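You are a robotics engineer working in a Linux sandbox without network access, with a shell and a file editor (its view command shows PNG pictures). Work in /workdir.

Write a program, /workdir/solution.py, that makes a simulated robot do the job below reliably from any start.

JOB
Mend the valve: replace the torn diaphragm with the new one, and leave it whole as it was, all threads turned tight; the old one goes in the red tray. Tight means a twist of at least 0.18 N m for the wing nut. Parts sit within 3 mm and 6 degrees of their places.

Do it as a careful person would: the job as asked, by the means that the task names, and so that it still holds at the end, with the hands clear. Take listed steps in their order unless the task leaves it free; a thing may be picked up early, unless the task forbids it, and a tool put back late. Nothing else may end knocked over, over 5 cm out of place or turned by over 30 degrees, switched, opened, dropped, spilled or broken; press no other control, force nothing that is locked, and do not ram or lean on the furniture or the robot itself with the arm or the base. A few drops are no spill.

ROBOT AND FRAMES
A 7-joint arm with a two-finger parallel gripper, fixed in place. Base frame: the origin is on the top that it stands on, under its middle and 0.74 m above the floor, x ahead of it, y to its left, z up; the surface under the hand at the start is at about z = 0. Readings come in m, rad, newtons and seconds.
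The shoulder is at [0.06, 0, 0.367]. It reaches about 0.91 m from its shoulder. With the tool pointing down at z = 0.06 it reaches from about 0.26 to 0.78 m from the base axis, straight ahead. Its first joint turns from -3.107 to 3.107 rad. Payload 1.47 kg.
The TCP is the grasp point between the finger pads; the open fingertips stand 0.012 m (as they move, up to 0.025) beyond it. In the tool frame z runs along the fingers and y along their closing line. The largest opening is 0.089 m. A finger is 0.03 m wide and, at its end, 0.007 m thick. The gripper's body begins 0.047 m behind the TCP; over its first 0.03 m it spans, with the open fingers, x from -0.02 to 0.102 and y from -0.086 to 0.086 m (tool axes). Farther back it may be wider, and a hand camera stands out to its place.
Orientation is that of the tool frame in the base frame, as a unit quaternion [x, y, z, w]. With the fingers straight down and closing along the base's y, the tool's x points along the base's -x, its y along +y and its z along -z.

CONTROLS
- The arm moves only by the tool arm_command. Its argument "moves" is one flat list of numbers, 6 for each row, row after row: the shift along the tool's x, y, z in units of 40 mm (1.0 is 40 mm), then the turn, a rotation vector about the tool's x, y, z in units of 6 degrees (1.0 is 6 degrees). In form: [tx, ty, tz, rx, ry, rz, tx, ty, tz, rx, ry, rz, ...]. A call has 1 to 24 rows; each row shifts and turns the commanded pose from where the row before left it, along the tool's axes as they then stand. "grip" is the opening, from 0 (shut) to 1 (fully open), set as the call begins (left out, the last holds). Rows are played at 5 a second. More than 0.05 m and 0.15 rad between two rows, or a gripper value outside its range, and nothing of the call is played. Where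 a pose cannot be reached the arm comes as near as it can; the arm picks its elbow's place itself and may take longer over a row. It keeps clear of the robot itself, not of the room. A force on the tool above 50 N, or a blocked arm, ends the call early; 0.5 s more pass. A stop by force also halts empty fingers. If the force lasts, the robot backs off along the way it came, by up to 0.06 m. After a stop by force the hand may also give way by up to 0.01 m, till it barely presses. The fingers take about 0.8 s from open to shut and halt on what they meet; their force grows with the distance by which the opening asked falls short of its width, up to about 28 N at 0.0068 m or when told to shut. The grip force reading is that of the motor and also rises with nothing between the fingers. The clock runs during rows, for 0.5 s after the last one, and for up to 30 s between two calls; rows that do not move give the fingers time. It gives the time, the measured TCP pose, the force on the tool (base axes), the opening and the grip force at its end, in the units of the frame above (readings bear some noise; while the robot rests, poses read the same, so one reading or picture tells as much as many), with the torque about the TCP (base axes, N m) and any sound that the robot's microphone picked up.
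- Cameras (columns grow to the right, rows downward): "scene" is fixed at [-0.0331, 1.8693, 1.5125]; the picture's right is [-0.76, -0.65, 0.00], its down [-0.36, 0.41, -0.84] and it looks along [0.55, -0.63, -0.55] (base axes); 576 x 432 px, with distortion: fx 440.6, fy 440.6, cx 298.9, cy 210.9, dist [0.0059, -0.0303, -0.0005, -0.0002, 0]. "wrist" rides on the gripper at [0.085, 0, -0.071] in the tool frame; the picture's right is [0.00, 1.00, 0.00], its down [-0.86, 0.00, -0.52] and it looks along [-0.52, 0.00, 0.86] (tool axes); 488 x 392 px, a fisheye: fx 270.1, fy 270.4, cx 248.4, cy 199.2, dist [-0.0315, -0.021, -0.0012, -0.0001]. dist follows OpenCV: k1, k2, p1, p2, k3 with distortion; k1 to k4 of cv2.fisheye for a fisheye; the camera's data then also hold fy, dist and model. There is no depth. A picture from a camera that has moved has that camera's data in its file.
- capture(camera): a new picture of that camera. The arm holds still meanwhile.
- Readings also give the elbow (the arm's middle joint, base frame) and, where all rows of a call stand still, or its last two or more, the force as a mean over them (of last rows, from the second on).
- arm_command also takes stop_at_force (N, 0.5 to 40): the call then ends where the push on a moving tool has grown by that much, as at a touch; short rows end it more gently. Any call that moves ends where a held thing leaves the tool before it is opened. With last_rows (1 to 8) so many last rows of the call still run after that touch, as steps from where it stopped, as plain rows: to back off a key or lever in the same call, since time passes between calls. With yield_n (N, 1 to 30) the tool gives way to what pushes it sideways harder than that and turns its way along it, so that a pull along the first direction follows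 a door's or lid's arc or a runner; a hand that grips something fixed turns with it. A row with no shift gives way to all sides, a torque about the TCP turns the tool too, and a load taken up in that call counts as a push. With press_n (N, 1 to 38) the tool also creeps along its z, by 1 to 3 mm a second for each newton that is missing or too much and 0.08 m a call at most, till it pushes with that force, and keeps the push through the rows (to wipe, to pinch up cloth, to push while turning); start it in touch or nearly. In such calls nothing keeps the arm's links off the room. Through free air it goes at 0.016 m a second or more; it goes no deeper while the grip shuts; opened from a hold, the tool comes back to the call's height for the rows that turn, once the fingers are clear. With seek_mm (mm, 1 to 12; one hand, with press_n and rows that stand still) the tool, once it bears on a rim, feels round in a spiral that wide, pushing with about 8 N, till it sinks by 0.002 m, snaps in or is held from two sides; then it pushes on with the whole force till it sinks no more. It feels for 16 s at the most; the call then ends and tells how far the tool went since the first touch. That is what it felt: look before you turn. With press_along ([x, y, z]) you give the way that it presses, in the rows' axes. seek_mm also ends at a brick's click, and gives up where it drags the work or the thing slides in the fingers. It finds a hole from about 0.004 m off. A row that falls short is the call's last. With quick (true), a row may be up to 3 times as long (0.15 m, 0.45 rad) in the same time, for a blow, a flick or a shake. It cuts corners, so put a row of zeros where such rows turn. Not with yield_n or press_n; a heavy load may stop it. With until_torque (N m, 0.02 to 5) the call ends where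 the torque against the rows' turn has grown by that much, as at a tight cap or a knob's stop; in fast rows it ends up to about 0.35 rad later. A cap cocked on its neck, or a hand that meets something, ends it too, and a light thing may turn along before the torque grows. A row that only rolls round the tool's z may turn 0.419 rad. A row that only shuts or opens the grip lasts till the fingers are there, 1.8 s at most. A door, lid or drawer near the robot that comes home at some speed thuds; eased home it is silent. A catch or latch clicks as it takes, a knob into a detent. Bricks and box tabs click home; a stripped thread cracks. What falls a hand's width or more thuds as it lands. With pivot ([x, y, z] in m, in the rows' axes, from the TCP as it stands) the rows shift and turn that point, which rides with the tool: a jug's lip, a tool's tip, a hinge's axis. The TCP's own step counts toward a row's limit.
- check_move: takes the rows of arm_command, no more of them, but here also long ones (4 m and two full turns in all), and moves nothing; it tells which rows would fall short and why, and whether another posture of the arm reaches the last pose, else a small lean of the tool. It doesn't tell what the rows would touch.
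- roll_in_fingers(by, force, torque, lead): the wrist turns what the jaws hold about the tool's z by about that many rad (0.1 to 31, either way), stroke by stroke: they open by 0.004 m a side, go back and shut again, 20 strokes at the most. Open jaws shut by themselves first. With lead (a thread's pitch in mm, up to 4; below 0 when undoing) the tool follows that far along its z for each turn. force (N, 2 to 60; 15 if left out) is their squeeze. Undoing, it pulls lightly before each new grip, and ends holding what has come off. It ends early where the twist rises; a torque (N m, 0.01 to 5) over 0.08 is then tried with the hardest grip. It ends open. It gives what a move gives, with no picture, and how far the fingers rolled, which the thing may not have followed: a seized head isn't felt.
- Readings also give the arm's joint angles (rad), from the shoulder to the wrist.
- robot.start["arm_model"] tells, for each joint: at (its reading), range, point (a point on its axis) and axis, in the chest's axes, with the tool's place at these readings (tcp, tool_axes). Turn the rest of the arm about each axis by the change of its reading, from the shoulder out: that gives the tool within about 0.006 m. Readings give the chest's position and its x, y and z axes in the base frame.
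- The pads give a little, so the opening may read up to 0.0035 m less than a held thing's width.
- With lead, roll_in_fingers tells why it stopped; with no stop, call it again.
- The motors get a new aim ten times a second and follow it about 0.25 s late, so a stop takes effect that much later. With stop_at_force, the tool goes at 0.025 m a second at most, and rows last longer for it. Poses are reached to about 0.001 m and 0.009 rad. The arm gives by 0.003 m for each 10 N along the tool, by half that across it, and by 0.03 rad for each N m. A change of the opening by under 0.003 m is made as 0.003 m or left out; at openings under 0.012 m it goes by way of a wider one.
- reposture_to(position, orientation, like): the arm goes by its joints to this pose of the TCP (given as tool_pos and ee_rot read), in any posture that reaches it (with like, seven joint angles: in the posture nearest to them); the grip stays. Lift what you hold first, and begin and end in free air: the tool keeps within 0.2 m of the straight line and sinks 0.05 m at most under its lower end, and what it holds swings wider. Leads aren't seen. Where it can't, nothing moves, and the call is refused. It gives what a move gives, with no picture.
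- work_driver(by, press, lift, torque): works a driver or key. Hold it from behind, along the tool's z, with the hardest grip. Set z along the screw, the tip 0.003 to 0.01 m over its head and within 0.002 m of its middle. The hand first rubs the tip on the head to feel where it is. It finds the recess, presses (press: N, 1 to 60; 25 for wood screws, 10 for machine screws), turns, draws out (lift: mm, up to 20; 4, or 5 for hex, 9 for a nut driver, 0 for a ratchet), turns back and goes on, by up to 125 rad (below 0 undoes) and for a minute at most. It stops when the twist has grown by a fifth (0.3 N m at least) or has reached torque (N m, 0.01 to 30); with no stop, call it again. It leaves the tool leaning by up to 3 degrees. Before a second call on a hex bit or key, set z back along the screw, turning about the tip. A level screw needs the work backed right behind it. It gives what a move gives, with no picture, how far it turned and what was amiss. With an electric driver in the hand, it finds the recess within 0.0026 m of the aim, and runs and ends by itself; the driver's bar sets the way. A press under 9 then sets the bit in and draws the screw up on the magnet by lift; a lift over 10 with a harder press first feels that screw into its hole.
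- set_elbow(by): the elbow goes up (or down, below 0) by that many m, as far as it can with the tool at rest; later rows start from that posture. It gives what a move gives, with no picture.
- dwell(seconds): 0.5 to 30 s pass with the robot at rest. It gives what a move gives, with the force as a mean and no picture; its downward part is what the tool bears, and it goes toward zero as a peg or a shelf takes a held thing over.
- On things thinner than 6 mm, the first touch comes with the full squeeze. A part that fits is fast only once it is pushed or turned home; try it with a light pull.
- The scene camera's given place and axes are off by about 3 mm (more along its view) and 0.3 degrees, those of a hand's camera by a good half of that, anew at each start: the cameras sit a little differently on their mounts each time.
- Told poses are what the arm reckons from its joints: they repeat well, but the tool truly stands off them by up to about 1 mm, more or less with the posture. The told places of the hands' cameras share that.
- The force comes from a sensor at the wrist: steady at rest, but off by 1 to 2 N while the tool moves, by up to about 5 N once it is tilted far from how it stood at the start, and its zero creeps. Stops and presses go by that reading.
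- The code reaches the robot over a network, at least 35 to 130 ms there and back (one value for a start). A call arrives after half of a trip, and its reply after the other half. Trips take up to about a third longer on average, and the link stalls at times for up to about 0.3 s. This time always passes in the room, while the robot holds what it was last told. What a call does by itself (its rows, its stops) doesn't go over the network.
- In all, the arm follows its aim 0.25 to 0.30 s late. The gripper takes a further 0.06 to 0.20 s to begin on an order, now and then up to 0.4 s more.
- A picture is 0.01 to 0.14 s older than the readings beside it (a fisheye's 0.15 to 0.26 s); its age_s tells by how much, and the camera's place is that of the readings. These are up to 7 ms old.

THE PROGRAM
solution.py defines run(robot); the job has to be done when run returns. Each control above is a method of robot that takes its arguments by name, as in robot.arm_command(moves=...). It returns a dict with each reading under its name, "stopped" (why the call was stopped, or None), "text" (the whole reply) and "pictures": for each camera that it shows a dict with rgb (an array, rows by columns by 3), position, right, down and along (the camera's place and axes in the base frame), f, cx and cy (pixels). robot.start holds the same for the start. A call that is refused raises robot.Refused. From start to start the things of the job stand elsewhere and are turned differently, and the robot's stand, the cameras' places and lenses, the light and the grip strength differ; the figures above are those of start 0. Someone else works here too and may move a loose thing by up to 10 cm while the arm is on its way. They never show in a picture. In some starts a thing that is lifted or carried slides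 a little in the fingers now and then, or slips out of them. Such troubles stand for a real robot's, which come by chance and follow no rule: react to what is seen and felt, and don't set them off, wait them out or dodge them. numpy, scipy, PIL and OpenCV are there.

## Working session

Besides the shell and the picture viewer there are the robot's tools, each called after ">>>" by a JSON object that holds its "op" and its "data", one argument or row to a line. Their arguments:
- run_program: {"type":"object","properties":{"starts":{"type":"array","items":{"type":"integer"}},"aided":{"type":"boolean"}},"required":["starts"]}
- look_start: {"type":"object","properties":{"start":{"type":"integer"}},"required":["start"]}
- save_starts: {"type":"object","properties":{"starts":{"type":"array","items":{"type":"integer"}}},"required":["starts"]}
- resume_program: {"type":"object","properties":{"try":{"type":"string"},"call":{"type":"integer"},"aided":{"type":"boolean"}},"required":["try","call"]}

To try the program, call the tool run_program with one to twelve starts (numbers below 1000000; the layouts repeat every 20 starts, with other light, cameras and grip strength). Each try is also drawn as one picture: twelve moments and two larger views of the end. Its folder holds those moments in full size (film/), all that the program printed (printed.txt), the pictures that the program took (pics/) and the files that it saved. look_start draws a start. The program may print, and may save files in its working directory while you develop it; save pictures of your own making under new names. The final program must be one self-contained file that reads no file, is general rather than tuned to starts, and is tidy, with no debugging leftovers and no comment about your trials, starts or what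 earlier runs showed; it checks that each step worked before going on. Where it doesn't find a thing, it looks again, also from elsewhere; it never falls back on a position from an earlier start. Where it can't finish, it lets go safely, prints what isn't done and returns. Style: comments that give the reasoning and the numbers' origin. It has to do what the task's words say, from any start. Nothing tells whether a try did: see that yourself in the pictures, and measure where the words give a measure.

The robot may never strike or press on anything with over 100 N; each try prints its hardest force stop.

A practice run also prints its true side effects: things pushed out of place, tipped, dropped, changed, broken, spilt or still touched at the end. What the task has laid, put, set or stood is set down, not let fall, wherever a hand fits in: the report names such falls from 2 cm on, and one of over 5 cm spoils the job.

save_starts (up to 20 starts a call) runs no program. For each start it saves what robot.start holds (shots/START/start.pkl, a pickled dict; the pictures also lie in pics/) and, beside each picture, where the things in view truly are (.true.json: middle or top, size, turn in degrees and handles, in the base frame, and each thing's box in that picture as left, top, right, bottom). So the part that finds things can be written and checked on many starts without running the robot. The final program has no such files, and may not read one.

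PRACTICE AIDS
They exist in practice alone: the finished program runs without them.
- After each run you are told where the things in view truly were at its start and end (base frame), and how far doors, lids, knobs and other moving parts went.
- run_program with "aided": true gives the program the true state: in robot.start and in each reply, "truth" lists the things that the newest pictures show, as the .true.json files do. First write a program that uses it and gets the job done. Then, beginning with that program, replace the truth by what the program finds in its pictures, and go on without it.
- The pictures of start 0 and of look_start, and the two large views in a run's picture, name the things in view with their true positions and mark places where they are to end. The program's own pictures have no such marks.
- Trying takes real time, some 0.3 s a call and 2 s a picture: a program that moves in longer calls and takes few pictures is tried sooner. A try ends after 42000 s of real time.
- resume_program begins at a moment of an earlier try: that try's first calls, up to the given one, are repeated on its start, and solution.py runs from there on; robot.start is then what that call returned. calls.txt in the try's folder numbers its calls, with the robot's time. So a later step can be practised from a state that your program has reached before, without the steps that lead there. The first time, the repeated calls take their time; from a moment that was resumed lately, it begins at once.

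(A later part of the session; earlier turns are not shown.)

```bash
cd /workdir && cat src/b_vision.py
```

```text
# --------------------------------------------------------------------------
# Geometry
# --------------------------------------------------------------------------

def about_z(angle):
    c, s = np.cos(angle), np.sin(angle)
    return np.array([[c, -s, 0.0], [s, c, 0.0], [0.0, 0.0, 1.0]])


def about_x(angle):
    return Rotation.from_rotvec([angle, 0, 0]).as_matrix()


def wrap(angle, period=2 * np.pi):
    return (angle + period / 2) % period - period / 2


def unit(v):
    return v / np.maximum(np.linalg.norm(v, axis=-1, keepdims=True), 1e-12)


def dotted(start, end, spacing):
    """Points along a line, each with the line's direction."""
    count = max(2, int(np.linalg.norm(end - start) / spacing))
    points = start + np.outer((np.arange(count) + 0.5) / count, end - start)
    return np.hstack([points, np.tile(unit(end - start), (count, 1))])


@lru_cache(maxsize=None)
def fixed_edges(section, half, spacing):
    """The edges of a solid that don't depend on where it is seen from."""
    if isinstance(section, tuple):
        low, high = (np.array([[*corner, z] for corner in section]) for z in (-half, half))
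        lines = [*zip(low, high), *zip(low, np.roll(low, 1, 0)), *zip(high, np.roll(high, 1, 0))]
        return np.vstack([dotted(start, end, spacing) for start, end in lines])
    angle = np.linspace(0, 2 * np.pi, max(12, int(2 * np.pi * section / spacing)), endpoint=False)
    c, s, zero = np.cos(angle), np.sin(angle), 0 * angle
    return np.vstack([np.column_stack([section * c, section * s, zero + z, -s, c, zero]) for z in (-half, half)])


@lru_cache(maxsize=None)
def side_faces(section):
    """Outward normals and distances of the sides of an anticlockwise polygon."""
    corners = np.array(section)
    normals = unit((np.roll(corners, -1, 0) - corners)[:, ::-1] * [1, -1])
    return normals, (normals * corners).sum(1)


class Solid:
    """A cylinder or convex prism that runs from -half to half along its own z, placed in some frame (m).
    Its section is a radius, or a tuple of corners."""

    def __init__(self, section, half, middle, axes=np.eye(3)):
        self.section, self.half, self.middle, self.axes = section, half, np.array(middle, float), axes
        self.is_round = not isinstance(section, tuple)

    def moved(self, turn, shift):
        return Solid(self.section, self.half, turn @ self.middle + shift, turn @ self.axes)

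    def outline(self, eye, spacing):
        """Points on the edges that may show from the eye, with their tangents."""
        edges = [fixed_edges(self.section, self.half, round(spacing, 4))]
        if self.is_round:
            eye = (eye - self.middle) @ self.axes
            spread = np.arccos(min(1.0, self.section / max(np.hypot(eye[0], eye[1]), 1e-9)))
            for side in np.arctan2(eye[1], eye[0]) + np.array([-spread, spread]):
                top = np.array([self.section * np.cos(side), self.section * np.sin(side), self.half])
                edges.append(dotted(top * [1, 1, -1], top, spacing))
        edges = np.vstack(edges)
        return edges[:, :3] @ self.axes.T + self.middle, edges[:, 3:] @ self.axes.T

    def entry(self, eye, rays, grow=0.0):
        """At what multiple of each ray from the eye the solid begins; inf where it is missed."""
        eye, rays = (eye - self.middle) @ self.axes, rays @ self.axes
        closing, room = np.outer(rays[:, 2], [1, -1]), self.half + grow - eye[2] * np.array([1, -1])
        if not self.is_round:
            normals, distances = side_faces(self.section)
            closing = np.hstack([closing, rays[:, :2] @ normals.T])
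            room = np.r_[room, distances + grow - normals @ eye[:2]]
        crossing = room / np.where(closing == 0, 1e-12, closing)
        near, far = np.where(closing < 0, crossing, -np.inf).max(1), np.where(closing < 0, np.inf, crossing).min(1)
        if self.is_round:
            a, b = (rays[:, :2] ** 2).sum(1) + 1e-18, rays[:, :2] @ eye[:2]
            square = b * b - a * (eye[:2] @ eye[:2] - (self.section + grow) ** 2)
            root = np.sqrt(np.maximum(square, 0.0))
            near, far = np.where(square > 0, np.maximum(near, (-b - root) / a), np.inf), np.minimum(far, (root - b) / a)
        return np.where((near < far) & (far > 0), near, np.inf)

    def contains(self, points, grow=0.0):
        local = (points - self.middle) @ self.axes
        if self.is_round:
            beyond = np.hypot(local[:, 0], local[:, 1]) - self.section
        else:
            normals, distances = side_faces(self.section)
            beyond = (local[:, :2] @ normals.T - distances).max(1)
        return np.maximum(beyond, np.abs(local[:, 2]) - self.half) < grow


# A solid with these axes runs along y, and its section is given in x and z.
ALONG_Y = np.array([[1.0, 0, 0], [0, 0, -1], [0, 1, 0]])


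def box(x0, x1, y0, y1, z0, z1):
    """A box between the given faces (mm)."""
    x, y, z = np.abs([x1 - x0, y1 - y0, z1 - z0]) * MM / 2
    return Solid(((x, y), (-x, y), (-x, -y), (x, -y)), z, np.array([x0 + x1, y0 + y1, z0 + z1]) * MM / 2)


def post(diameter, z0, z1, x=0.0):
    """An upright cylinder (mm)."""
    return Solid(diameter * MM / 2, (z1 - z0) * MM / 2, np.array([x, 0, (z0 + z1) / 2]) * MM)


def pipe(diameter, y0, y1, z):
    """A cylinder that lies along y (mm)."""
    return Solid(diameter * MM / 2, abs(y1 - y0) * MM / 2, np.array([0, (y0 + y1) / 2, z]) * MM, ALONG_Y)


def plate(corners, thickness):
    """An upright plate with these corners in x and z (mm)."""
    return Solid(tuple((x * MM, z * MM) for x, z in corners), thickness * MM / 2, np.zeros(3), ALONG_Y)


def skin(solids, spacing=2 * MM):
    """Points along all the solids' edges, and along some sides of the round ones."""
    eyes = np.array([[1.0, 1.0, 1.0], [1.0, -1.0, -1.0], [-1.0, 1.0, -1.0]])
    return np.vstack([solid.outline(solid.middle + eye, spacing)[0]
                      for solid in solids for eye in (eyes if solid.is_round else eyes[:1])])


def placed(solids, turn, shift):
    return [solid.moved(turn, shift) for solid in solids]


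def tip_depth(gap):
    """How far the fingertips stand beyond the TCP; found by touching the bench at these openings."""
    return np.interp(gap, np.array([0, 13, 27, 40, 53, 70, 89]) * MM,
                     np.array([24.5, 25, 25, 24.1, 22.4, 18.6, 12.2]) * MM)


def finger_boxes(gap):
    """Faces of both fingers in the tool frame (mm): the 30 x 7 mm ends, and the wider linkage behind them."""
    tip, inner = tip_depth(gap) / MM, gap / MM / 2
    sections = [(15, 7, tip - 17, tip), (15, 13, tip - 42, tip - 17), (20, 45, tip - 90, tip - 42)]
    return [(-half, half, *sorted([side * inner, side * (inner + thickness)]), back, front)
            for half, thickness, back, front in sections for side in (-1, 1)]


def hand_boxes(gap):
    """The fingers, the gripper's body, and the camera and wrist with a margin for what is wider farther back."""
    return np.array([*finger_boxes(gap), (-20, 102, -86, 86, -77, -47), (-45, 110, -88, 88, -260, -77)]) * MM


@lru_cache(maxsize=64)
def hand_points(gap, spacing=12 * MM):
    """Points that fill the hand."""
    grids = [np.meshgrid(*(np.linspace(low, high, int((high - low) / spacing) + 2) for low, high in faces.reshape(3, 2)))
             for faces in hand_boxes(gap)]
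    return np.vstack([np.stack(grid, -1).reshape(-1, 3) for grid in grids])


# --------------------------------------------------------------------------
# Pictures
# --------------------------------------------------------------------------

def direction_of(normals):
    return np.rint(np.arctan2(normals[:, 1], normals[:, 0]) / np.pi * 8).astype(int) % 8


class View:
    """A wrist picture, with the camera's place corrected by the calibration of its mount."""

    def __init__(self, picture, gap, mount):
        self.picture, self.gap = picture, gap
        told = np.column_stack([picture['right'], picture['down'], picture['along']])
        # The camera's axes are told to four decimals, so they also give the best tool pose.
        self.tool_axes = Rotation.from_matrix(told @ CAMERA_AXES.T).as_matrix()
        self.tool = np.array(picture['position']) - self.tool_axes @ CAMERA_AT
        self.hand = placed([box(*faces) for faces in finger_boxes(gap)], self.tool_axes, self.tool)
        self.remount(mount)
        self.rgb = cv2.GaussianBlur(picture['rgb'].astype(np.float32), (0, 0), 0.7)

    def remount(self, mount):
        """mount: the camera's shift and rotation vector from its nominal seat, in tool axes."""
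        self.eye = self.tool + self.tool_axes @ (CAMERA_AT + mount[:3])
        self.axes = self.tool_axes @ Rotation.from_rotvec(mount[3:6]).as_matrix() @ CAMERA_AXES

    def project(self, points):
        lens = self.picture
        local = (points - self.eye) @ self.axes
        off = np.maximum(np.hypot(local[..., 0], local[..., 1]), 1e-12)
        angle = np.minimum(np.arctan2(off, local[..., 2]), 1.4)
        scale = angle * np.polyval([*lens['dist'][3::-1], 1.0], angle ** 2) / off
        return np.stack([lens['cx'] + lens['f'] * scale * local[..., 0],
                         lens['cy'] + lens['fy'] * scale * local[..., 1]], -1)

    def rays(self, pixels):
        lens = self.picture
        flat = (np.asarray(pixels, float) - [lens['cx'], lens['cy']]) / [lens['f'], lens['fy']]
        bent = np.maximum(np.linalg.norm(flat, axis=-1, keepdims=True), 1e-12)
        angle = bent
        for _ in range(6):
            angle = bent / np.polyval([*lens['dist'][3::-1], 1.0], np.minimum(angle, 1.4) ** 2)
        return np.concatenate([flat / bent * np.sin(angle), np.cos(angle)], -1) @ self.axes.T

    def on_level(self, pixels, z):
        rays = self.rays(pixels)
        return self.eye + rays * (z - self.eye[2]) / np.minimum(rays[..., 2:], -1e-6)

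    def shows(self, points, fingers=2 * MM):
        """Which points lie in the picture, clear of its dark corners, the hand's body and the fingers."""
        pixels = self.project(points)
        height, width = self.rgb.shape[:2]
        clear = (pixels > 6).all(1) & (pixels[:, 0] < width - 6) & (pixels[:, 1] < height - 50)
        clear &= np.linalg.norm(pixels - [width / 2, height / 2], axis=1) < 0.51 * width
        for solid in self.hand:
            clear &= solid.entry(self.eye, points - self.eye, fingers) > 1
        return clear

    def sample(self, pixels, image=None):
        image = self.rgb if image is None else image
        flat = np.asarray(pixels, np.float32).reshape(-1, 2)
        # cv2.remap wants a map of fewer than 32767 rows and columns.
        padded = np.zeros((-(-max(len(flat), 1) // 1024) * 1024, 2), np.float32)
        padded[:len(flat)] = flat
        values = cv2.remap(image, padded.reshape(-1, 1024, 2), None, cv2.INTER_LINEAR,
                           borderMode=cv2.BORDER_REPLICATE)
        return values.reshape(len(padded), -1)[:len(flat)].reshape(*np.shape(pixels)[:-1], -1)

    def edges(self, solids, others=(), spacing=1.5 * MM, fingers=2 * MM):
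        """The solids' visible edge points, and the edges' normals in the picture."""
        parts = [solid.outline(self.eye, spacing) for solid in solids]
        points, tangents = np.vstack([p[0] for p in parts]), np.vstack([p[1] for p in parts])
        seen = self.shows(points, fingers)
        for solid in [*solids, *others]:
            seen &= solid.entry(self.eye, points - self.eye, -0.05 * MM) > 1
        along = unit(self.project(points + 0.1 * MM * tangents) - self.project(points))
        return points[seen], along[seen, ::-1] * [1, -1]

    def snap_to_edges(self, points, normals, reach):
        """Where the picture's edge crosses each normal, within reach (px), and how sure that is."""
        steps = np.arange(-reach - 1.0, reach + 1.01, 0.5)
        start = self.project(points)
        line = start[:, None] + steps[None, :, None] * normals[:, None]
        side = normals[:, None, ::-1] * [1, -1]
        colour = sum(self.sample(line + k * side) for k in (-1, 0, 1)) / 3
        # The root of the grey level evens out edges in light and in shade.
        colour = np.sqrt(colour + 8)
        slope = np.linalg.norm(colour[:, 2:] - colour[:, :-2], axis=2)
        before, middle, after = slope[:, :-2], slope[:, 1:-1], slope[:, 2:]
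        steps = steps[2:-2]
        merit = np.where((middle >= before) & (middle > after), middle, 0.0)
        merit = np.sqrt(merit) * np.exp(-0.5 * (steps / (0.7 * reach)) ** 2)
        best = (np.arange(len(points)), merit.argmax(1))
        curve = np.minimum(before[best] - 2 * middle[best] + after[best], -1e-6)
        shift = steps[best[1]] + 0.5 * np.clip(0.5 * (before[best] - after[best]) / curve, -0.5, 0.5)
        sure = np.where(merit[best] > 0, np.clip((middle[best] - 0.15) / 0.6, 0, 1), 0.0)
        return start + shift[:, None] * normals, sure

    def edge_maps(self, known):
        """For eight directions of the normal, how surely such an edge passes near each pixel,
        leaving out the edges that the known solids account for."""
        colour = np.sqrt(self.rgb + 8)
        dx, dy = (cv2.Sobel(colour, cv2.CV_32F, *order) / 8 for order in ((1, 0), (0, 1)))
        slopes = [np.linalg.norm(dx * np.cos(a) + dy * np.sin(a), axis=2) for a in np.arange(8) * np.pi / 8]
        maps = [np.clip((slopes[k] - slopes[k - 4] - 0.1) / 0.45, 0, 1).astype(np.float32) for k in range(8)]
        if known:
            points, normals = self.edges(known, spacing=MM)
            for pixel, kind in zip(np.rint(self.project(points)).astype(int).tolist(), direction_of(normals)):
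                for k in (kind - 1, kind, kind - 7):
                    cv2.circle(maps[k], pixel, 2, 0.0, -1)
        return np.array([cv2.GaussianBlur(m, (0, 0), 0.8) for m in maps])

    @cached_property
    def tints(self):
        """Log red, green and blue against the bench's wood, which takes out the light's strength and cast."""
        logs = np.log(self.rgb + 6)
        red, green, blue = np.moveaxis(logs, 2, 0)
        woody = (abs(red - green - 0.3) < 0.17) & (abs(green - blue - 0.33) < 0.22)
        woody[:, :100] = woody[:, -100:] = woody[-130:] = False
        return logs - (np.median(logs[woody], axis=0) if woody.sum() > 500 else np.log([150, 115, 85])).astype(np.float32)

    def painted(self, paint):
        """Mask of the pixels that have one of the PAINTS."""
        return PAINTS[paint](*np.moveaxis(self.tints, 2, 0)).astype(np.float32)

    def plan(self, paint, points):
        """Which of the points show, in that paint."""
        return (self.sample(self.project(points), self.painted(paint))[:, 0] > 0.5) & self.shows(points)


# Limits lie halfway between each colour's tint and that of the nearest other colour in the scene.
PAINTS = {
    'wood': lambda r, g, b: (abs(r - g) < 0.08) & (abs(b - g) < 0.10) & (g < 0.24) & (g > -0.9),
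    'red': lambda r, g, b: r - g > 0.4,
    'yellow': lambda r, g, b: (g - b > 0.18) & (g - r > -0.1) & (g - r < 0.3) & (g > -0.6),
    'green': lambda r, g, b: (g - r > 0.55) & (g - b > -0.25),
    'blue': lambda r, g, b: (b - r > 0.62) & (b - g > 0.38),
}


def confirmed(views, solids, others=(), fingers=2 * MM):
    """For each visible edge point in each view, how surely the picture has an edge within about a pixel."""
    marks = [np.zeros(0)]
    for view in views:
        points, normals = view.edges(solids, others, fingers=fingers)
        if len(points):
            found, sure = view.snap_to_edges(points, normals, 2.0)
            marks.append(sure * np.exp(-0.5 * ((found - view.project(points)) ** 2).sum(1)))
    return np.concatenate(marks)


def agreement(views, solids, others=(), fingers=2 * MM):
    """The share of the solids' visible edges that the pictures confirm; a few points alone prove little."""
    marks = confirmed(views, solids, others, fingers)
    return float(marks.sum() / max(len(marks), 30))


# Twists (shift, rotation vector) that a fitted model may make.
SHIFTS = np.eye(6)[:2]
SHIFTS_AND_YAW = np.eye(6)[[0, 1, 5]]
ANY_TWIST = np.eye(6)


def fit_edges(views, solids, position, axes, others=(), freedom=SHIFTS_AND_YAW, reaches=(5, 3, 2, 2), mount=None):
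    """Move a model until its edges lie on those in the pictures; returns its position and axes.

    Each round looks for the edges within one of the reaches (px). If a mount is given, the
    camera's seat is fitted as well, in place."""
    size = np.linalg.norm(skin(solids, 6 * MM), axis=1).max()
    twists = freedom * np.repeat([MM, MM / size], 3)
    seats = np.diag([MM] * 3 + [3 * MM] * 3) if mount is not None else np.zeros((0, 6))
    for reach in reaches:
        misses, slopes, weights = [], [], []
        for view in views:
            points, normals = view.edges(placed(solids, axes, position), others, max(MM, size / 40))
            if not len(points):
                continue
            found, sure = view.snap_to_edges(points, normals, reach)
            pixels = view.project(points)
            moved = [view.project(points + t[:3] + np.cross(t[3:], points - position)) for t in twists]
            for seat in seats:
                view.remount(mount + seat)
                moved.append(view.project(points))
            misses.append(((found - pixels) * normals).sum(1))
            slopes.append(np.column_stack([((m - pixels) * normals).sum(1) for m in moved]))
            weights.append(sure)
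        if not misses:
            break
        miss, slope, sure = np.concatenate(misses), np.vstack(slopes), np.concatenate(weights)
        step, tether = np.zeros(slope.shape[1]), np.zeros(slope.shape[1])
        if mount is not None:
            tether[len(twists):] = mount / np.diag(seats)
        # Edges that belong to something else are weighted down; the seat is tied to its nominal place.
        stiffness = np.r_[np.full(len(twists), 0.3), np.full(len(seats), 4.0)]
        for _ in range(5):
            weight = sure / (1 + ((miss - slope @ step) / (0.3 * reach)) ** 2)
            step = np.linalg.solve(slope.T @ (slope * weight[:, None]) + np.diag(stiffness),
                                   slope.T @ (weight * miss) - stiffness * tether)
        twist = step[:len(twists)] @ twists
        position, axes = position + twist[:3], Rotation.from_rotvec(twist[3:]).as_matrix() @ axes
        if mount is not None:
            mount += step[len(twists):] @ seats
            for view in views:
                view.remount(mount)
    return position, axes


TILE = 48 * MM


def tiles_round(middle, radius):
    """Middles of the square tiles that cover a level disc."""
    steps = np.arange(-round(radius / TILE), round(radius / TILE) + 1) * TILE
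    return [middle + [x, y, 0] for x in steps for y in steps if np.hypot(x, y) < radius + TILE / 2]


def likely_poses(views, solids, guesses, known, count):
    """Slide a model over the tile round each guessed pose, in steps of 2 mm; returns the poses that meet
    the most edges. Within a tile the model looks alike, so its outline is worked out only once."""
    spacing = np.linalg.norm(skin(solids, 6 * MM), axis=1).max() / 10
    steps = np.linspace(-TILE / 2, TILE / 2, 25)
    shifts = np.stack(np.meshgrid(steps, steps, [0.0]), -1).reshape(-1, 3)
    probes = np.eye(3)[:2] * TILE / 3
    edge_maps, poses = [view.edge_maps(known) for view in views], []
    for position, axes in guesses:
        shape, support, total = placed(solids, axes, position), np.zeros(len(shifts)), 10 * len(views)
        for view, maps in zip(views, edge_maps):
            points, normals = view.edges(shape, spacing=spacing, fingers=-5 * MM)
            slopes = np.array([view.project(points + p) - view.project(points - p) for p in probes]) / (2 * TILE / 3)
            u, v = np.moveaxis(np.rint(view.project(points) + np.tensordot(shifts[:, :2], slopes, 1)).astype(int), 2, 0)
            support += maps[direction_of(normals), v.clip(0, maps.shape[1] - 1), u.clip(0, maps.shape[2] - 1)].sum(1)
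            total += len(points)
        poses.append((support.max() / total, position + shifts[support.argmax()], axes))
    # One busy spot must not take all the places.
    chosen = []
    for _, position, axes in sorted(poses, key=lambda pose: -pose[0]):
        if len(chosen) < count and sum(np.linalg.norm(position - other) < 15 * MM for other, _ in chosen) < 6:
            chosen.append((position, axes))
    return chosen
```

```bash
cd /workdir && cat src/d_parts.py src/e_scene.py
```

```text
# --------------------------------------------------------------------------
# The valve and its parts (mm; sizes fitted to pictures of them from many sides)
# --------------------------------------------------------------------------

STUD_X = 43.0
PITCH = 0.8 * MM
TRAY_FLOOR = 4 * MM

# x runs from stud to stud; the thin port and the coil's terminals point to -y.
VALVE_BODY = [
    box(-75, 75, -55, 55, 0, 13.6), post(43, 13.6, 45), box(-53.5, 53.5, -10.5, 10.5, 13.6, 23),
    pipe(14.7, -15, -50.2, 28), pipe(26, 15, 49.2, 29),
    *(post(11, 23, 69, x) for x in (-STUD_X, STUD_X)), *(post(4.6, 69, 85, x) for x in (-STUD_X, STUD_X))]


class Pinch:
    """A way to hold a part (mm): its width there, the line on which the pads then bear, the direction
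    in which the fingers close (None: any way across its z), and the gap that they read, if less."""

    def __init__(self, width, start, end, across=None, gap=None):
        self.width, self.gap, self.across = width * MM, (gap or width) * MM, across
        self.is_soft = gap is not None
        count = int(np.linalg.norm(np.subtract(end, start))) + 1
        self.line = np.linspace(start, end, count) * MM

    def matches(self, gap):
        """Whether the fingers read as they should in this hold; how far rubber gives depends on the grip's strength."""
        if self.is_soft:
            return self.gap / 2 < gap < self.width
        return abs(gap - self.gap) < 1.6 * MM


def across_z(width, z0, z1, across=None, gap=None):
    return Pinch(width, (0, 0, z0), (0, 0, z1), across, gap)


class Part:
    """A loose part, and what is known of it. Its z is 0 at its foot; bores count as solids, for their rims.

    pinches: the first is the usual one, with the fingertips at tips above the foot.
    seat: the height of its foot on the valve. It begins to engage at entry above that, and
        stops short of it by proud until it is screwed or pressed home.
    period: the turn about z after which it looks the same, 0 for a round part.
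    rests: the tilts and spins in which it can lie, besides standing (degrees).
    reversible: it is the same either way up.
    where: 'valve' (in its seat), 'hand', 'loose' (seen lying or standing) or 'lost'."""

    def __init__(self, name, solids, pinches, tips, seat, entry, rests, proud=0.0, period=0, reversible=False,
                 paint=None, x=0.0, yaw=0):
        self.name, self.solids, self.pinches, self.paint = name, solids, pinches, paint
        self.tips, self.entry, self.proud = tips * MM, entry * MM, proud * MM
        self.period, self.reversible, self.is_nut = period * DEG, reversible, x != 0
        self.seat, self.seat_yaw = np.array([x, 0, seat]) * MM, yaw * DEG
        self.rests = [np.eye(3)] + [about_x(tilt * DEG) @ about_z(spin * DEG) for tilt, spin in rests]
        self.skin = skin(solids)
        self.radius, self.height = np.hypot(*self.skin[:, :2].T).max(), self.skin[:, 2].max() + self.skin[:, 2].min()
        self.core = 0.6 * self.skin + 0.2 * self.height * UP
        self.where, self.position, self.axes = 'valve', None, np.eye(3)
        self.spot = self.hold = None
        self.rise = 0.0           # of a nut along its stud
        self.put = None           # where the hand last let it go: 'bench', 'tray' or 'valve'
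        self.fastened = False
        self.slides = 0           # how often it was seen to have slid in the fingers
        self.failed_grips = []    # its place and the tool's axes at each
        self.missed_at = []       # places where a close look did not show it

    @property
    def shape(self):
        return placed(self.solids, self.axes, self.position)

    @property
    def middle(self):
        return self.position + self.axes[:, 2] * self.height / 2

    @property
    def upright(self):
        return self.axes[2, 2] > np.cos(4 * DEG)

    def resting(self, point, axes):
        """The pose in which it lies with these axes on a level through the point, its middle over the point."""
        drop = 0.0 if axes[2, 2] > 0.9999 else (self.skin @ axes[2]).min()
        return point - at_height(axes[:, 2] * self.height / 2, drop), axes

    def attitudes(self, rests, step=12 * DEG):
        """Each of the rests at each turn about the vertical that makes a difference."""
        return [about_z(yaw) @ rest for rest in rests
                for yaw in np.arange(0, max(self.period if abs(rest[2, 2]) > 0.99 else 2 * np.pi, step) - 0.01, step)]

    def lay(self, position, axes):
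        """Note that it lies loose in this pose; of the two poses of a reversible part, take the upright one."""
        if self.reversible and axes[2, 2] < 0:
            position, axes = position + axes[:, 2] * self.height, axes @ about_x(np.pi)
        self.where, self.position, self.axes = 'loose', position, axes


def make_parts():
    """The parts in the order in which they come off; then the spare."""
    x, y = np.eye(3)[:2]
    pins = [box(20.7, 26.7, side * 3.2, side * 4.8, 13, 17.5) for side in (-1, 1)]
    coil = [post(33.6, 1, 29), post(15.5, 1, 29), box(14, 20.7, -7.5, 7.5, 8.5, 21.5), *pins]
    wing = plate([(5.2, 2.3), (11.8, 5.4), (13.8, 12.4), (13.1, 15), (8.7, 16), (5, 9.1)], 2.5)
    nut = dict(solids=[post(11.5, 0, 8.5), post(4.8, 0, 8.5), wing, wing.moved(about_z(np.pi), np.zeros(3))],
               pinches=[across_z(12, 1, 8, y), across_z(28, 10, 14, x)],
               tips=2, seat=75, entry=10, proud=4.6, rests=[(90, 0), (121, 0), (180, 0)], period=180)
    bracket = [box(-55, 55, -17, 17, 0, 5.6), post(15.6, 0, 5.6), post(5.5, 0, 5.6, -STUD_X), post(5.5, 0, 5.6, STUD_X)]
    # The rubber stem gives so far that the fingers read 8 mm.
    diaphragm = dict(pinches=[across_z(15, 6, 17, gap=8)], tips=8, seat=45, entry=5, rests=[(110, 0), (180, 0)])
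    return [
        Part('cap', [post(23.7, 0, 11.5), post(15.5, 0, 8)], [across_z(24, 1, 11)],
             tips=1.5, seat=106, entry=7, proud=1.2, rests=[(90, 0), (180, 0)], paint='yellow'),
        Part('coil', coil, [across_z(33.8, 2, 28, y), across_z(33.8, 2, 28)], tips=18, seat=75, entry=38,
             rests=[(90, spin) for spin in range(-40, 91, 26)], period=360, reversible=True, paint='green', yaw=-90),
        Part('first wing nut', **nut, x=STUD_X),
        Part('second wing nut', **nut, x=-STUD_X),
        Part('bracket', bracket, [Pinch(33.8, (-15, 0, 3), (15, 0, 3), y)],
             tips=0.8, seat=69, entry=44, rests=[(25, 0)], period=180, reversible=True),
        Part('bonnet', [post(41.4, 0, 23.8), post(35, 0, 15), post(14.6, 23.8, 67.2)],
             [across_z(14.8, 26, 66), across_z(42, 2, 22)], tips=42, seat=45, entry=40, rests=[(107, 0)]),
        Part('plunger', [post(7.6, 0.5, 29.5)], [across_z(8, 1, 29)],
             tips=15, seat=55, entry=8, rests=[(90, 0)], reversible=True),
        Part('torn diaphragm', [post(24.8, 0, 3.6), post(14.6, 3.6, 12), post(14.6, 12, 18), post(8.3, 10, 18)],
             **diaphragm),
        Part('new diaphragm', [post(25, 0, 2.2), post(14.6, 2.2, 17.2), post(8.5, 10, 17.2)], **diaphragm,
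             paint='blue')]


# --------------------------------------------------------------------------
# What is where
# --------------------------------------------------------------------------

# Shares of confirmed edges. A model that is truly there has 0.55 to 0.9; on bare wood it has about 0.15.
# A wide search needs more, as the best of many wrong places reaches 0.5.
VALVE_SEEN, PART_SEEN, PART_FOUND = 0.42, 0.42, 0.53

# The bench within the arm's reach, in cells of 4 mm.
CELL = 4 * MM
BENCH = np.stack(np.meshgrid(np.arange(0.04, 0.86, CELL), np.arange(-0.52, 0.48, CELL), [0.0], indexing='ij'), -1)[:, :, 0]
CELLS = BENCH.reshape(-1, 3)

# Whatever isn't bare wood is taken to be as high as the trays' rims, except for
# the leaflet, which stands at the bench's right edge, beyond the red tray.
RIM, LEAFLET_TOP = 26 * MM, 0.28
# Edges are rounded, so faces lie up to this far outside the solids that are fitted to the edges.
ROUNDING = 1.4 * MM


def on_map(grid, points):
    """A bench map's values under these points."""
    index = np.clip(np.rint((points[..., :2] - BENCH[0, 0, :2]) / CELL).astype(int), 0, np.subtract(grid.shape, 1))
    return grid[index[..., 0], index[..., 1]]


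def clearance(mask):
    """Distance of each cell from the nearest one outside the mask, with specks of noise closed."""
    mask = cv2.morphologyEx(mask.astype(np.uint8), cv2.MORPH_CLOSE, np.ones((2, 2), np.uint8))
    return cv2.distanceTransform(np.pad(mask, 1), cv2.DIST_L2, 5)[1:-1, 1:-1] * CELL


def spread_out(cost, apart, count=8):
    """The cheapest cells, that far apart."""
    cells = []
    while len(cells) < count and cost.min() < np.inf:
        cells.append(CELLS[np.argmin(cost)])
        cost = np.where(level_distance(CELLS, cells[-1]) < apart, np.inf, cost)
    return cells


def bench_map(views, paint, z=0.0):
    """The cells that show that paint at that height in any of the views."""
    return np.any([view.plan(paint, CELLS + z * UP) for view in views], axis=0).reshape(BENCH.shape[:2])


def blobs(view, paint, z):
    """Middles of the patches of one paint, largest first, taken to lie at that height."""
    _, _, stats, middles = cv2.connectedComponentsWithStats(view.painted(paint).astype(np.uint8))
    order = [k for k in 1 + np.argsort(-stats[1:, cv2.CC_STAT_AREA]) if stats[k, cv2.CC_STAT_AREA] >= 12]
    points = view.on_level(middles[order], z)
    return points[view.shows(points) & (reach_of(points) < 0.8)] if order else points


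def paint_share(views, part, position, axes, others):
    """How much of a part has its paint, in the view that shows most of it."""
    inner = position + part.core @ axes.T
    shares = [0.0]
    for view in views:
        seen = view.shows(inner, 0.0)
        for solid in others:
            seen &= solid.entry(view.eye, inner - view.eye) > 1
        if seen.sum() > 10:
            shares.append(view.sample(view.project(inner[seen]), view.painted(part.paint)).mean())
    return max(shares)


class Scene:
    """The valve, its parts and the free bench, as last seen."""

    def __init__(self):
        self.parts = {part.name: part for part in make_parts()}
        self.parts['new diaphragm'].where = 'lost'
        self.position, self.axes = None, np.eye(3)
        self.bare = self.red = np.zeros(BENCH.shape[:2], bool)

    def having(self, *places):
        return [part for part in self.parts.values() if part.where in places]

    def solids(self, *places, without=None):
        return [solid for part in self.having(*places) if part is not without for solid in part.shape]

    def all_but(self, part):
        """Every known solid except that part's."""
        body = placed(VALVE_BODY, self.axes, self.position) if self.position is not None else []
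        return body + self.solids('valve', 'loose', 'hand', without=part)

    def heights(self, part):
        """A bench map of the top of every known solid except that part's, seen from far above."""
        eye, tops = at_height(CELLS.mean(0), 1000.0), np.zeros(len(CELLS))
        for solid in self.all_but(part):
            near = np.linalg.norm((CELLS - solid.middle)[:, :2], axis=1) < 0.1
            tops[near] = np.maximum(tops[near], (1 - solid.entry(eye, CELLS[near] - eye, ROUNDING)) * eye[2])
        return tops.reshape(BENCH.shape[:2])

    def skyline(self, part):
        """A bench map of what the hand and that part must keep above, 8 mm wider than the things are."""
        tops = np.maximum(self.heights(part), np.where(self.bare, 0.0, RIM))
        tops[BENCH[..., 1] < (self.red_tray[1] if self.red.any() else -0.2) - 0.15] = LEAFLET_TOP
        return cv2.dilate(tops, np.ones((5, 5), np.uint8))

    def obstacles(self, part):
        """Points on the edges and tops of every known solid except that part's."""
        tops = CELLS + (self.heights(part).reshape(-1, 1) - ROUNDING) * UP
        return np.vstack([skin(self.all_but(part)), tops[tops[:, 2] > 0]])

    def unknown(self, points):
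        """Which points are low enough to meet a tray."""
        return (points[:, 2] < RIM) & ~on_map(self.bare, points) & (level_distance(points, self.position) > 90 * MM)

    @property
    def red_tray(self):
        return CELLS[np.argmax(clearance(self.red))]

    # ---- the valve

    def set_valve(self, position, axes):
        self.position, self.axes = position, axes
        for part in self.having('valve'):
            part.position, part.axes = self.seat_of(part)

    def seat_of(self, part):
        return self.position + self.axes @ part.seat + part.rise * UP, self.axes @ about_z(part.seat_yaw)

    def turn_on_seat(self, nut, yaw):
        nut.seat_yaw = yaw - yaw_of(self.axes)
        nut.position, nut.axes = self.seat_of(nut)

    @property
    def valve_model(self):
        """The body with the large parts that are on it, in the valve's frame."""
        large = [part for part in self.having('valve') if part.radius > 20 * MM or part.name == 'cap']
        return VALVE_BODY + [s for part in large for s in placed(part.solids[:1], about_z(part.seat_yaw), part.seat)]

    def choose_valve(self, view, model, starts, others):
        """Fit the model from each of these poses, and keep the best fit if it is good enough."""
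        poses = [fit_edges([view], model, *pose, others, reaches=(6, 3, 2, 2)) for pose in starts]
        merits = [agreement([view], placed(model, axes, position), others) for position, axes in poses]
        if max(merits, default=0) < VALVE_SEEN:
            return False
        self.set_valve(*poses[np.argmax(merits)])
        return True

    def search_valve(self, view, middles):
        """Look for the valve in the tile round each of these places, at any turn."""
        model = self.valve_model
        guesses = [(at_height(middle, 0), about_z(yaw * DEG)) for middle in middles for yaw in range(0, 360, 6)]
        return self.choose_valve(view, model, likely_poses([view], model, guesses, [], 12), self.solids('hand'))

    def track_valve(self, view):
        """Follow the valve's body from its last place, as work on it may shift it; False if it isn't there."""
        turned = [(self.position, about_z(turn * DEG) @ self.axes) for turn in range(-9, 10, 3)]
        starts = [(self.position, self.axes)] + likely_poses([view], VALVE_BODY, turned, [], 2)
        return self.choose_valve(view, VALVE_BODY, starts, self.solids('valve', 'loose', 'hand'))

    def calibrate(self, views, mount):
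        """Fit the camera's seat together with the valve, which all the views must agree on."""
        nuts = [s for part in self.having('valve') if part.is_nut for s in part.shape]
        self.set_valve(*fit_edges(views, self.valve_model, self.position, self.axes, nuts,
                                  reaches=(8, 6, 4, 3, 2, 2), mount=mount))
        model = placed(self.valve_model, self.axes, self.position)
        return min(agreement([view], model, nuts) for view in views) > VALVE_SEEN

    def read_turn(self, views, part):
        """The axes of a standing nut or coil, from its wings or terminals. These are
        too thin for a fit that starts beside them, so every turn is tried."""
        others = self.all_but(part)
        position, _ = fit_edges(views, part.solids[:2], part.position, part.axes, others, SHIFTS, (3, 2, 2))
        others += placed(part.solids[:2], part.axes, position)
        yaws = np.arange(0, part.period, 1.5 * DEG)
        merit = np.array([(confirmed(views, placed(part.solids[2:], about_z(yaw), position), others) - 0.3).sum()
                          for yaw in yaws])
        return about_z(yaws[np.argmax(2 * merit + np.roll(merit, 1) + np.roll(merit, -1))])

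    def in_seat(self, part, position, axes):
        """Whether that pose is the part's seat, as far as pictures can tell: one view errs by up to 1.7 mm."""
        seat, seat_axes = self.seat_of(part)
        askew = wrap(yaw_of(axes) - yaw_of(seat_axes), part.period) if part.period else 0.0
        return np.linalg.norm(position - seat) < 2.5 * MM and axes[2, 2] > np.cos(5 * DEG) and abs(askew) < 3 * DEG

    def shows_seated(self, view, part):
        seat, axes = self.seat_of(part)
        evidence, position, _ = self.rate([view], part, seat, axes, SHIFTS)
        return evidence > 0 and self.in_seat(part, position, axes)

    # ---- loose parts

    def possible(self, part, position, axes, others):
        """Whether a part can be in that pose. Over its seat it rightly encloses other solids."""
        if sum(np.linalg.norm(position - place) < 8 * MM for place in part.missed_at) > 1:
            return False
        core = position + part.core @ axes.T
        sunk = np.any([core[:, 2] < 0] + [solid.contains(core) for solid in others], axis=0)
        return sunk.mean() < 0.08 or level_distance(position, self.seat_of(part)[0]) < 3 * MM

    def rate(self, views, part, position, axes, freedom=None):
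        """Fit a part that lies about there. Returns the evidence for it (0 if it isn't there) and its pose.
        Evidence is summed, so that of two poses the one that explains more edges wins."""
        others = self.all_but(part)
        if freedom is None:
            freedom = SHIFTS if abs(axes[2, 2]) > 0.99 and part.period != np.pi else SHIFTS_AND_YAW
        position, axes = fit_edges(views, part.solids, position, axes, others, freedom, (3, 2, 2, 2))
        marks = confirmed(views, placed(part.solids, axes, position), others)
        if not self.possible(part, position, axes, others):
            return 0.0, position, axes
        if part.paint and paint_share(views, part, position, axes, others) < 0.2:
            return 0.0, position, axes
        return max(0.0, marks.sum() - PART_SEEN * max(len(marks), 30)), position, axes

    def track_part(self, view, part):
        """Follow a loose part from its last pose, by up to half a tile; False if it isn't there."""
        last = part.position, part.axes
        poses = [last] + likely_poses([view], part.solids, [last], self.all_but(part), 1)
        evidence, *pose = max((self.rate([view], part, *pose) for pose in poses), key=lambda rated: rated[0])
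        if evidence:
            part.position, part.axes = pose
        return evidence > 0

    def levels_at(self, heights, point):
        """The levels on which a part may lie in the tile round a point."""
        tile = np.abs(BENCH - at_height(point, 0)).max(2) < TILE / 2
        levels, counts = np.unique(np.round(heights[tile] / MM), return_counts=True)
        in_tray = (tile & ~self.bare & (heights == 0)).sum() > 40
        return {0.0, TRAY_FLOOR * in_tray, *(levels[counts >= 12] * MM)}

    def search_part(self, views, part, middles, rests=None):
        """Look for a part, lying in any way, in the tile round each of these places."""
        heights, attitudes = self.heights(part), part.attitudes(rests or part.rests)
        guesses = [part.resting(at_height(middle, level), axes)
                   for middle in middles for level in self.levels_at(heights, middle) for axes in attitudes]
        others = self.all_but(part)
        poses = [pose for pose in likely_poses(views, part.solids, guesses, others, 400)
                 if self.possible(part, *pose, others)][:120]
        seat, seat_axes = self.seat_of(part)
        if rests is None and any(level_distance(middle, seat) < 2 * TILE for middle in middles):
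            turns = part.attitudes(part.rests[:1], 20 * DEG if part.is_nut else np.pi)
            poses += [(seat + rise * UP, seat_axes @ turn) for turn in turns
                      for rise in np.arange(0, part.entry + 3 * MM, 3 * MM)]
        evidence, position, axes = max((self.rate(views, part, *pose, ANY_TWIST[[0, 1, 2, 5]]) for pose in poses),
                                       key=lambda rated: rated[0], default=(0.0, None, None))
        if not evidence:
            return False
        # It may also lean on something; that has to show clearly, as more freedom always fits a little better.
        leaning = self.rate(views, part, position, axes, ANY_TWIST)
        if leaning[0] > 1.3 * evidence and leaning[2][:, 2] @ axes[:, 2] < np.cos(5 * DEG):
            _, position, axes = leaning
        else:
            # The heights of the bench and of the trays' floors are known better than they can be seen.
            foot = part.resting(np.zeros(3), axes)[0][2]
            level = 0.0 if on_map(self.bare, position) else TRAY_FLOOR
            if abs(position[2] - foot - level) < (2 * MM if level else 5 * MM):
                position = at_height(position, level + foot)
            _, position, axes = self.rate(views, part, position, axes)
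        if agreement(views, placed(part.solids, axes, position), others) < PART_FOUND:
            return False
        last_yaw = yaw_of(part.axes)
        part.lay(position, axes)
        if part.upright and part.name == 'coil':
            part.axes = self.read_turn(views, part)
        elif part.period == np.pi and abs(wrap(yaw_of(part.axes) - last_yaw)) > np.pi / 2:
            part.axes = part.axes @ about_z(np.pi)
        return True

    # ---- places to put things

    def free_spots(self, part):
        """Places on bare wood for a part, best first: near the valve, with room all round for the fingers."""
        from_valve = level_distance(CELLS, self.position)
        room = np.minimum(clearance(self.bare).ravel(), from_valve - 100 * MM)
        for other in self.parts.values():
            place = other.middle if other.where == 'loose' else other.spot
            if other is not part and place is not None:
                margin = 70 * MM if other.name == 'new diaphragm' and not other.put else other.radius
                room = np.minimum(room, level_distance(CELLS, place) - margin)
        # Between 0.3 and 0.58 m from the shoulder the tool points down at any roll.
        off_course = abs(reach_of(CELLS) - 0.44)
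        cost = from_valve + 14 * np.maximum(min(part.radius + 48 * MM, 88 * MM) - room, 0) + 0.3 * off_course
        if part.spot is not None:
            cost -= 0.1 * (level_distance(CELLS, part.spot) < CELL / 2)
        return spread_out(np.where((room > part.radius + 12 * MM) & (off_course < 0.14), cost, np.inf), 40 * MM)

    def tray_spots(self, view):
        """Places in the red tray, best first: well inside its rim, and towards the valve."""
        red = bench_map([view], 'red', 12 * MM)
        room = clearance(red).ravel()
        if room.max() < 36 * MM:
            return []
        self.red = red
        inside = room > min(42 * MM, room.max() - 3 * MM)
        return [spot + TRAY_FLOOR * UP
                for spot in spread_out(np.where(inside, level_distance(CELLS, self.position), np.inf), 12 * MM)]

    def in_red_tray(self, part):
        outline = cv2.convexHull(CELLS[(clearance(self.red) > 8 * MM).ravel() & (
            level_distance(CELLS, self.red_tray) < 0.1), :2].astype(np.float32))
        return cv2.pointPolygonTest(outline, part.middle[:2].tolist(), False) > 0 and part.middle[2] < 20 * MM
```

```bash
cd /workdir && cat src/f_grips.py
```

```text
# --------------------------------------------------------------------------
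# Planning how to take a part and how to put it down
# --------------------------------------------------------------------------

TIP = 25 * MM
# With the fingertips on the bench, the rest of the hand clears it at leans from -38 to 68 degrees.
LEANS = np.array([-35, -28, -20, -10, 0, 10, 20, 30, 40, 50, 58, 65]) * DEG
HEADINGS = np.arange(0, 360, 15) * DEG


class Hold:
    """A part's pose in the tool frame, and the opening with which the fingers come and go.
    The usual hold is the one with which the part is fitted: upright, centred, at its set height."""

    def __init__(self, pinch, offset, turn, opening, usual=False):
        self.pinch, self.offset, self.turn, self.opening, self.usual = pinch, offset, turn, opening, usual

    def tool_pose(self, position, axes):
        tool_axes = axes @ self.turn.T
        return position - tool_axes @ self.offset, tool_axes

    def part_pose(self, tool, tool_axes):
        return tool + tool_axes @ self.offset, tool_axes @ self.turn


def usual_hold(part, yaw, spare=22 * MM):
    """The wings of a nut are wider than its hub, and the open fingers must clear them."""
    pinch = part.pinches[0]
    return Hold(pinch, (part.tips + TIP) * UP, pointing_down(yaw).T @ part.axes,
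                pinch.width + spare + 2 * MM * part.is_nut, usual=True)


def room_ahead(points, width, opening, shifts=np.zeros(1)):
    """How far the hand can go along its z before it meets one of the points (tool frame), for each shift
    along its x. The fingers count from their opening down to the width, with 1.5 mm to spare."""
    room, across = np.full(len(shifts), np.inf), abs(points[:, 1])
    for (*_, inner, _, _, shut_front), (x0, x1, _, outer, _, front) in zip(hand_boxes(width), hand_boxes(opening)):
        beside = points[(across > inner + 0.8 * MM) & (across < outer + 1.5 * MM)]
        x, z = beside[:, 0] - shifts[:, None], beside[:, 2] - max(front, shut_front)
        room = np.minimum(room, np.where((x > x0 - 1.5 * MM) & (x < x1 + 1.5 * MM), z, np.inf).min(1, initial=np.inf))
    return room - 0.7 * MM


def hand_depth(pinch, opening, up):
    """How far the hand reaches below the TCP, open or shut, with that direction of the tool frame upwards."""
    return -min((hand_points(gap, 1.0) @ up).min() for gap in (pinch.gap, opening))


def righting_lean(part, turn):
    """The lean at which a part that is held with this turn stands upright."""
    middle = LEANS.mean()
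    return middle + wrap(np.arctan2(turn[0, 2], -turn[2, 2]) - middle, np.pi if part.reversible else 2 * np.pi)


def toppling_cost(part, tilt):
    """A part that is let go with a tilt falls on its foot, up to the tilt that brings its middle over the foot's rim."""
    tipping = np.arctan2(np.abs(part.skin[part.skin[:, 2] < MM, 1]).max(), part.height / 2)
    return 6 * abs(tilt) + 4 * (abs(tilt) > 0.8 * tipping)


def arm_cost(scene, position, axes, opening):
    """How awkward a tool pose is. With the wrist within 0.255 m of the shoulder the arm gets in its own way."""
    roll = abs(roll_of(position, axes))
    if roll > 165 * DEG or reach_of(position - 0.25 * axes[:, 2]) < 0.255:
        return np.inf
    points = position + hand_points(opening) @ axes.T
    if points[:, 2].min() < 0.0:
        return np.inf
    return 0.4 * roll + 1.5 * np.arccos(min(1.0, -axes[2, 2])) + min(4.0, 0.05 * scene.unknown(points).sum())


def closing_lines(part, pinch):
    """Tool axes at no lean whose closing line suits the pinch and is within 30 degrees of level."""
    along = part.axes[:, 2]
    if pinch.across is not None:
        lines = [part.axes @ pinch.across]
    elif abs(along[2]) > np.cos(15 * DEG):
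        lines = [unit(np.cross(about_z(yaw)[:, 0], along)) for yaw in HEADINGS[:12]]
    else:
        level = unit(np.cross(UP, along))
        lines = [Rotation.from_rotvec(along * spin * DEG).apply(level) for spin in (0, -20, 20)]
    return [np.column_stack([x, y, np.cross(x, y)])
            for line in lines if abs(line[2]) < 0.5 for y in (line, -line) for x in [unit(np.cross(UP, y))]]


def place_pads(part, pinch, axes, obstacles, opening):
    """With these tool axes, the hold in which the pads bear best and the part can best be stood up; and its cost."""
    turn = axes.T @ part.axes
    line, own = pinch.line @ turn.T, part.skin @ turn.T
    side = line[:, 1].mean()
    shifts = np.arange(line[:, 0].min() - 12 * MM, line[:, 0].max() + 12.1 * MM, 1.5 * MM)
    x, z = np.meshgrid(shifts, np.arange(line[:, 2].min(), line[:, 2].max() + 15 * MM, 0.5 * MM) - TIP, indexing='ij')
    points = np.vstack([own, (obstacles - part.position) @ axes]) - [0, side, 0]

    def standoff(up):
        """How far the hand stays above the part's lowest point, for that upward direction in the tool frame."""
        return x * up[0] + side * up[1] + z * up[2] - hand_depth(pinch, opening, up) - (own @ up).min()

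    # Each millimetre of the line counts in full once it is 3.5 mm inside the pad's edges.
    depth = z[..., None] + TIP - line[:, 2]
    inside = np.minimum(15 * MM - abs(line[:, 0] - x[..., None]), np.minimum(depth, TIP - depth))
    bearing_length = np.clip((inside - 0.5 * MM) / (3 * MM), 0, 1).sum(-1)
    lean = righting_lean(part, turn)
    release = np.clip(lean, LEANS[0], LEANS[-1])
    # Where the fingers reach the bench before the part does, it falls the rest of the way.
    fall = np.maximum(MM - standoff(pointing_down(0, release)[2]), 0)
    cost = (0.5 * np.maximum(9 - bearing_length, 0) + 0.6 * fall / MM + 0.03 * abs(x - line[:, 0].mean()) / MM
            + toppling_cost(part, lean - release))
    free = (z <= room_ahead(points, pinch.width, opening, shifts)[:, None]) & (standoff(axes[2]) > 0.7 * MM)
    cost = np.where(free & (bearing_length > 2.4), cost, np.inf)
    best = np.unravel_index(np.argmin(cost), cost.shape)
    return cost[best], Hold(pinch, -np.array([x[best], side, z[best]]), turn, opening)


def ways_to_take(scene, part):
    """Holds for a loose part that touch nothing else, best first: the usual ones, then all others."""
    obstacles = scene.obstacles(part)
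    obstacles = obstacles[np.linalg.norm(obstacles - part.position, axis=1) < 0.3]

    def ranked(options):
        costs = []
        for cost, hold in options:
            position, axes = hold.tool_pose(part.position, part.axes)
            failures = sum(np.linalg.norm(place - part.position) < 10 * MM and angle_between(tried, axes) < 25 * DEG
                           for place, tried in part.failed_grips)
            if cost < np.inf and not (hold.usual and failures > 1):
                costs.append((cost + 5 * failures + arm_cost(scene, position, axes, hold.opening), hold))
        return [hold for cost, hold in sorted(costs, key=lambda option: option[0]) if cost < np.inf]

    def usual_options():
        for axes in closing_lines(part, part.pinches[0]):
            for extra, spare in ((0, 22 * MM), (2, 10 * MM)):
                hold = usual_hold(part, yaw_of(axes), spare)
                position, axes = hold.tool_pose(part.position, part.axes)
                # The coil and the bracket go on the valve one way round, which the last joint must allow.
                roll = abs(roll_of(*hold.tool_pose(*scene.seat_of(part)))) if part.period and not part.is_nut else 0.0
                if room_ahead((obstacles - position) @ axes, hold.pinch.width, hold.opening)[0] >= 0:
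                    yield extra + roll + 9 * (roll > 160 * DEG), hold

    def other_options():
        for rank, pinch in enumerate(part.pinches):
            for axes in (leaned(level, lean) for level in closing_lines(part, pinch) for lean in LEANS):
                for extra, spare in ((0, 20 * MM), (2, 9 * MM)):
                    cost, hold = place_pads(part, pinch, axes, obstacles, pinch.width + spare)
                    yield cost + extra + rank + 4 * abs(axes[2, 1]), hold

    if part.upright:
        yield from ranked(usual_options())
    yield from ranked(other_options())


def ways_to_drag(scene, part):
    """For a part that can't be taken where it lies: tool poses with the shut fingertips
    on its top, each with a shift that draws it away from what is near; best first."""
    obstacles, own = scene.obstacles(part), part.position + part.skin @ part.axes.T
    obstacles = obstacles[np.linalg.norm(obstacles - part.position, axis=1) < 0.3]
    top = at_height(part.middle, own[:, 2].max())
    trays = CELLS[scene.unknown(CELLS) & ~scene.unknown(at_height(top, 0)[None])]
    walls = cKDTree(np.vstack([obstacles[obstacles[:, 2] > own[:, 2].min() + 3 * MM], trays, [SHOULDER_X, 0, 0]])[:, :2])
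    # 45 mm is room enough for a finger and its linkage.
    paths = [np.outer(np.linspace(0, 45 * MM, 7), about_z(heading)[:, 0]) for heading in HEADINGS]
    paths.sort(key=lambda path: -sum(walls.query((own + shift)[:, :2])[0].min() for shift in path))
    options = []
    # Leaning fingers bear with one edge of their ends.
    for lean, x in ((0, 0), (0, -10), (0, 10), (-20, 14), (-35, 14), (25, -14), (45, -14), (60, -14)):
        for axes in (pointing_down(bearing(top) + heading, lean * DEG) for heading in HEADINGS):
            position = top - axes @ [x * MM, 0, TIP]
            for rank, path in enumerate(paths[:5]):
                if all(room_ahead((obstacles - position - shift) @ axes, 0.0, 0.0)[0] > MM for shift in path):
                    options.append((rank + 0.1 * abs(x) + arm_cost(scene, position, axes, 0.0), position, axes, path[-1]))
                    break
    return [way for cost, *way in sorted(options, key=lambda option: option[0]) if cost < np.inf]


def ways_to_put(scene, part, spots):
    """Tool poses that set the held part on one of the spots, as upright as may be; best first."""
    hold, obstacles, options = part.hold, scene.obstacles(part), []
    wanted = righting_lean(part, hold.turn)
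    release = np.clip(wanted, LEANS[0], LEANS[-1])
    leans = [release] + [lean for lean in LEANS if 4 * DEG < abs(lean - release) < 25 * DEG]
    for rank, spot in enumerate(spots):
        for axes in (pointing_down(bearing(spot) + heading, lean) for heading in HEADINGS for lean in leans):
            lean = np.arcsin(axes[2, 0])
            position = hold.tool_pose(*part.resting(spot, axes @ hold.turn))[0]
            position[2] = max(position[2], spot[2] + 0.2 * MM + hand_depth(hold.pinch, hold.opening, axes[2]))
            cost = 0.5 * rank + 2 * toppling_cost(part, wanted - lean) + arm_cost(scene, position, axes, hold.opening)
            options.append((cost, spot, position, axes))
    for cost, spot, position, axes in sorted(options, key=lambda option: option[0]):
        # The opening is widened here, so that the part can be taken again from a slightly different place.
        if cost < np.inf and room_ahead((obstacles - position) @ axes, 0.0, hold.opening + 8 * MM)[0] > 3 * MM:
            yield spot, position, axes
```

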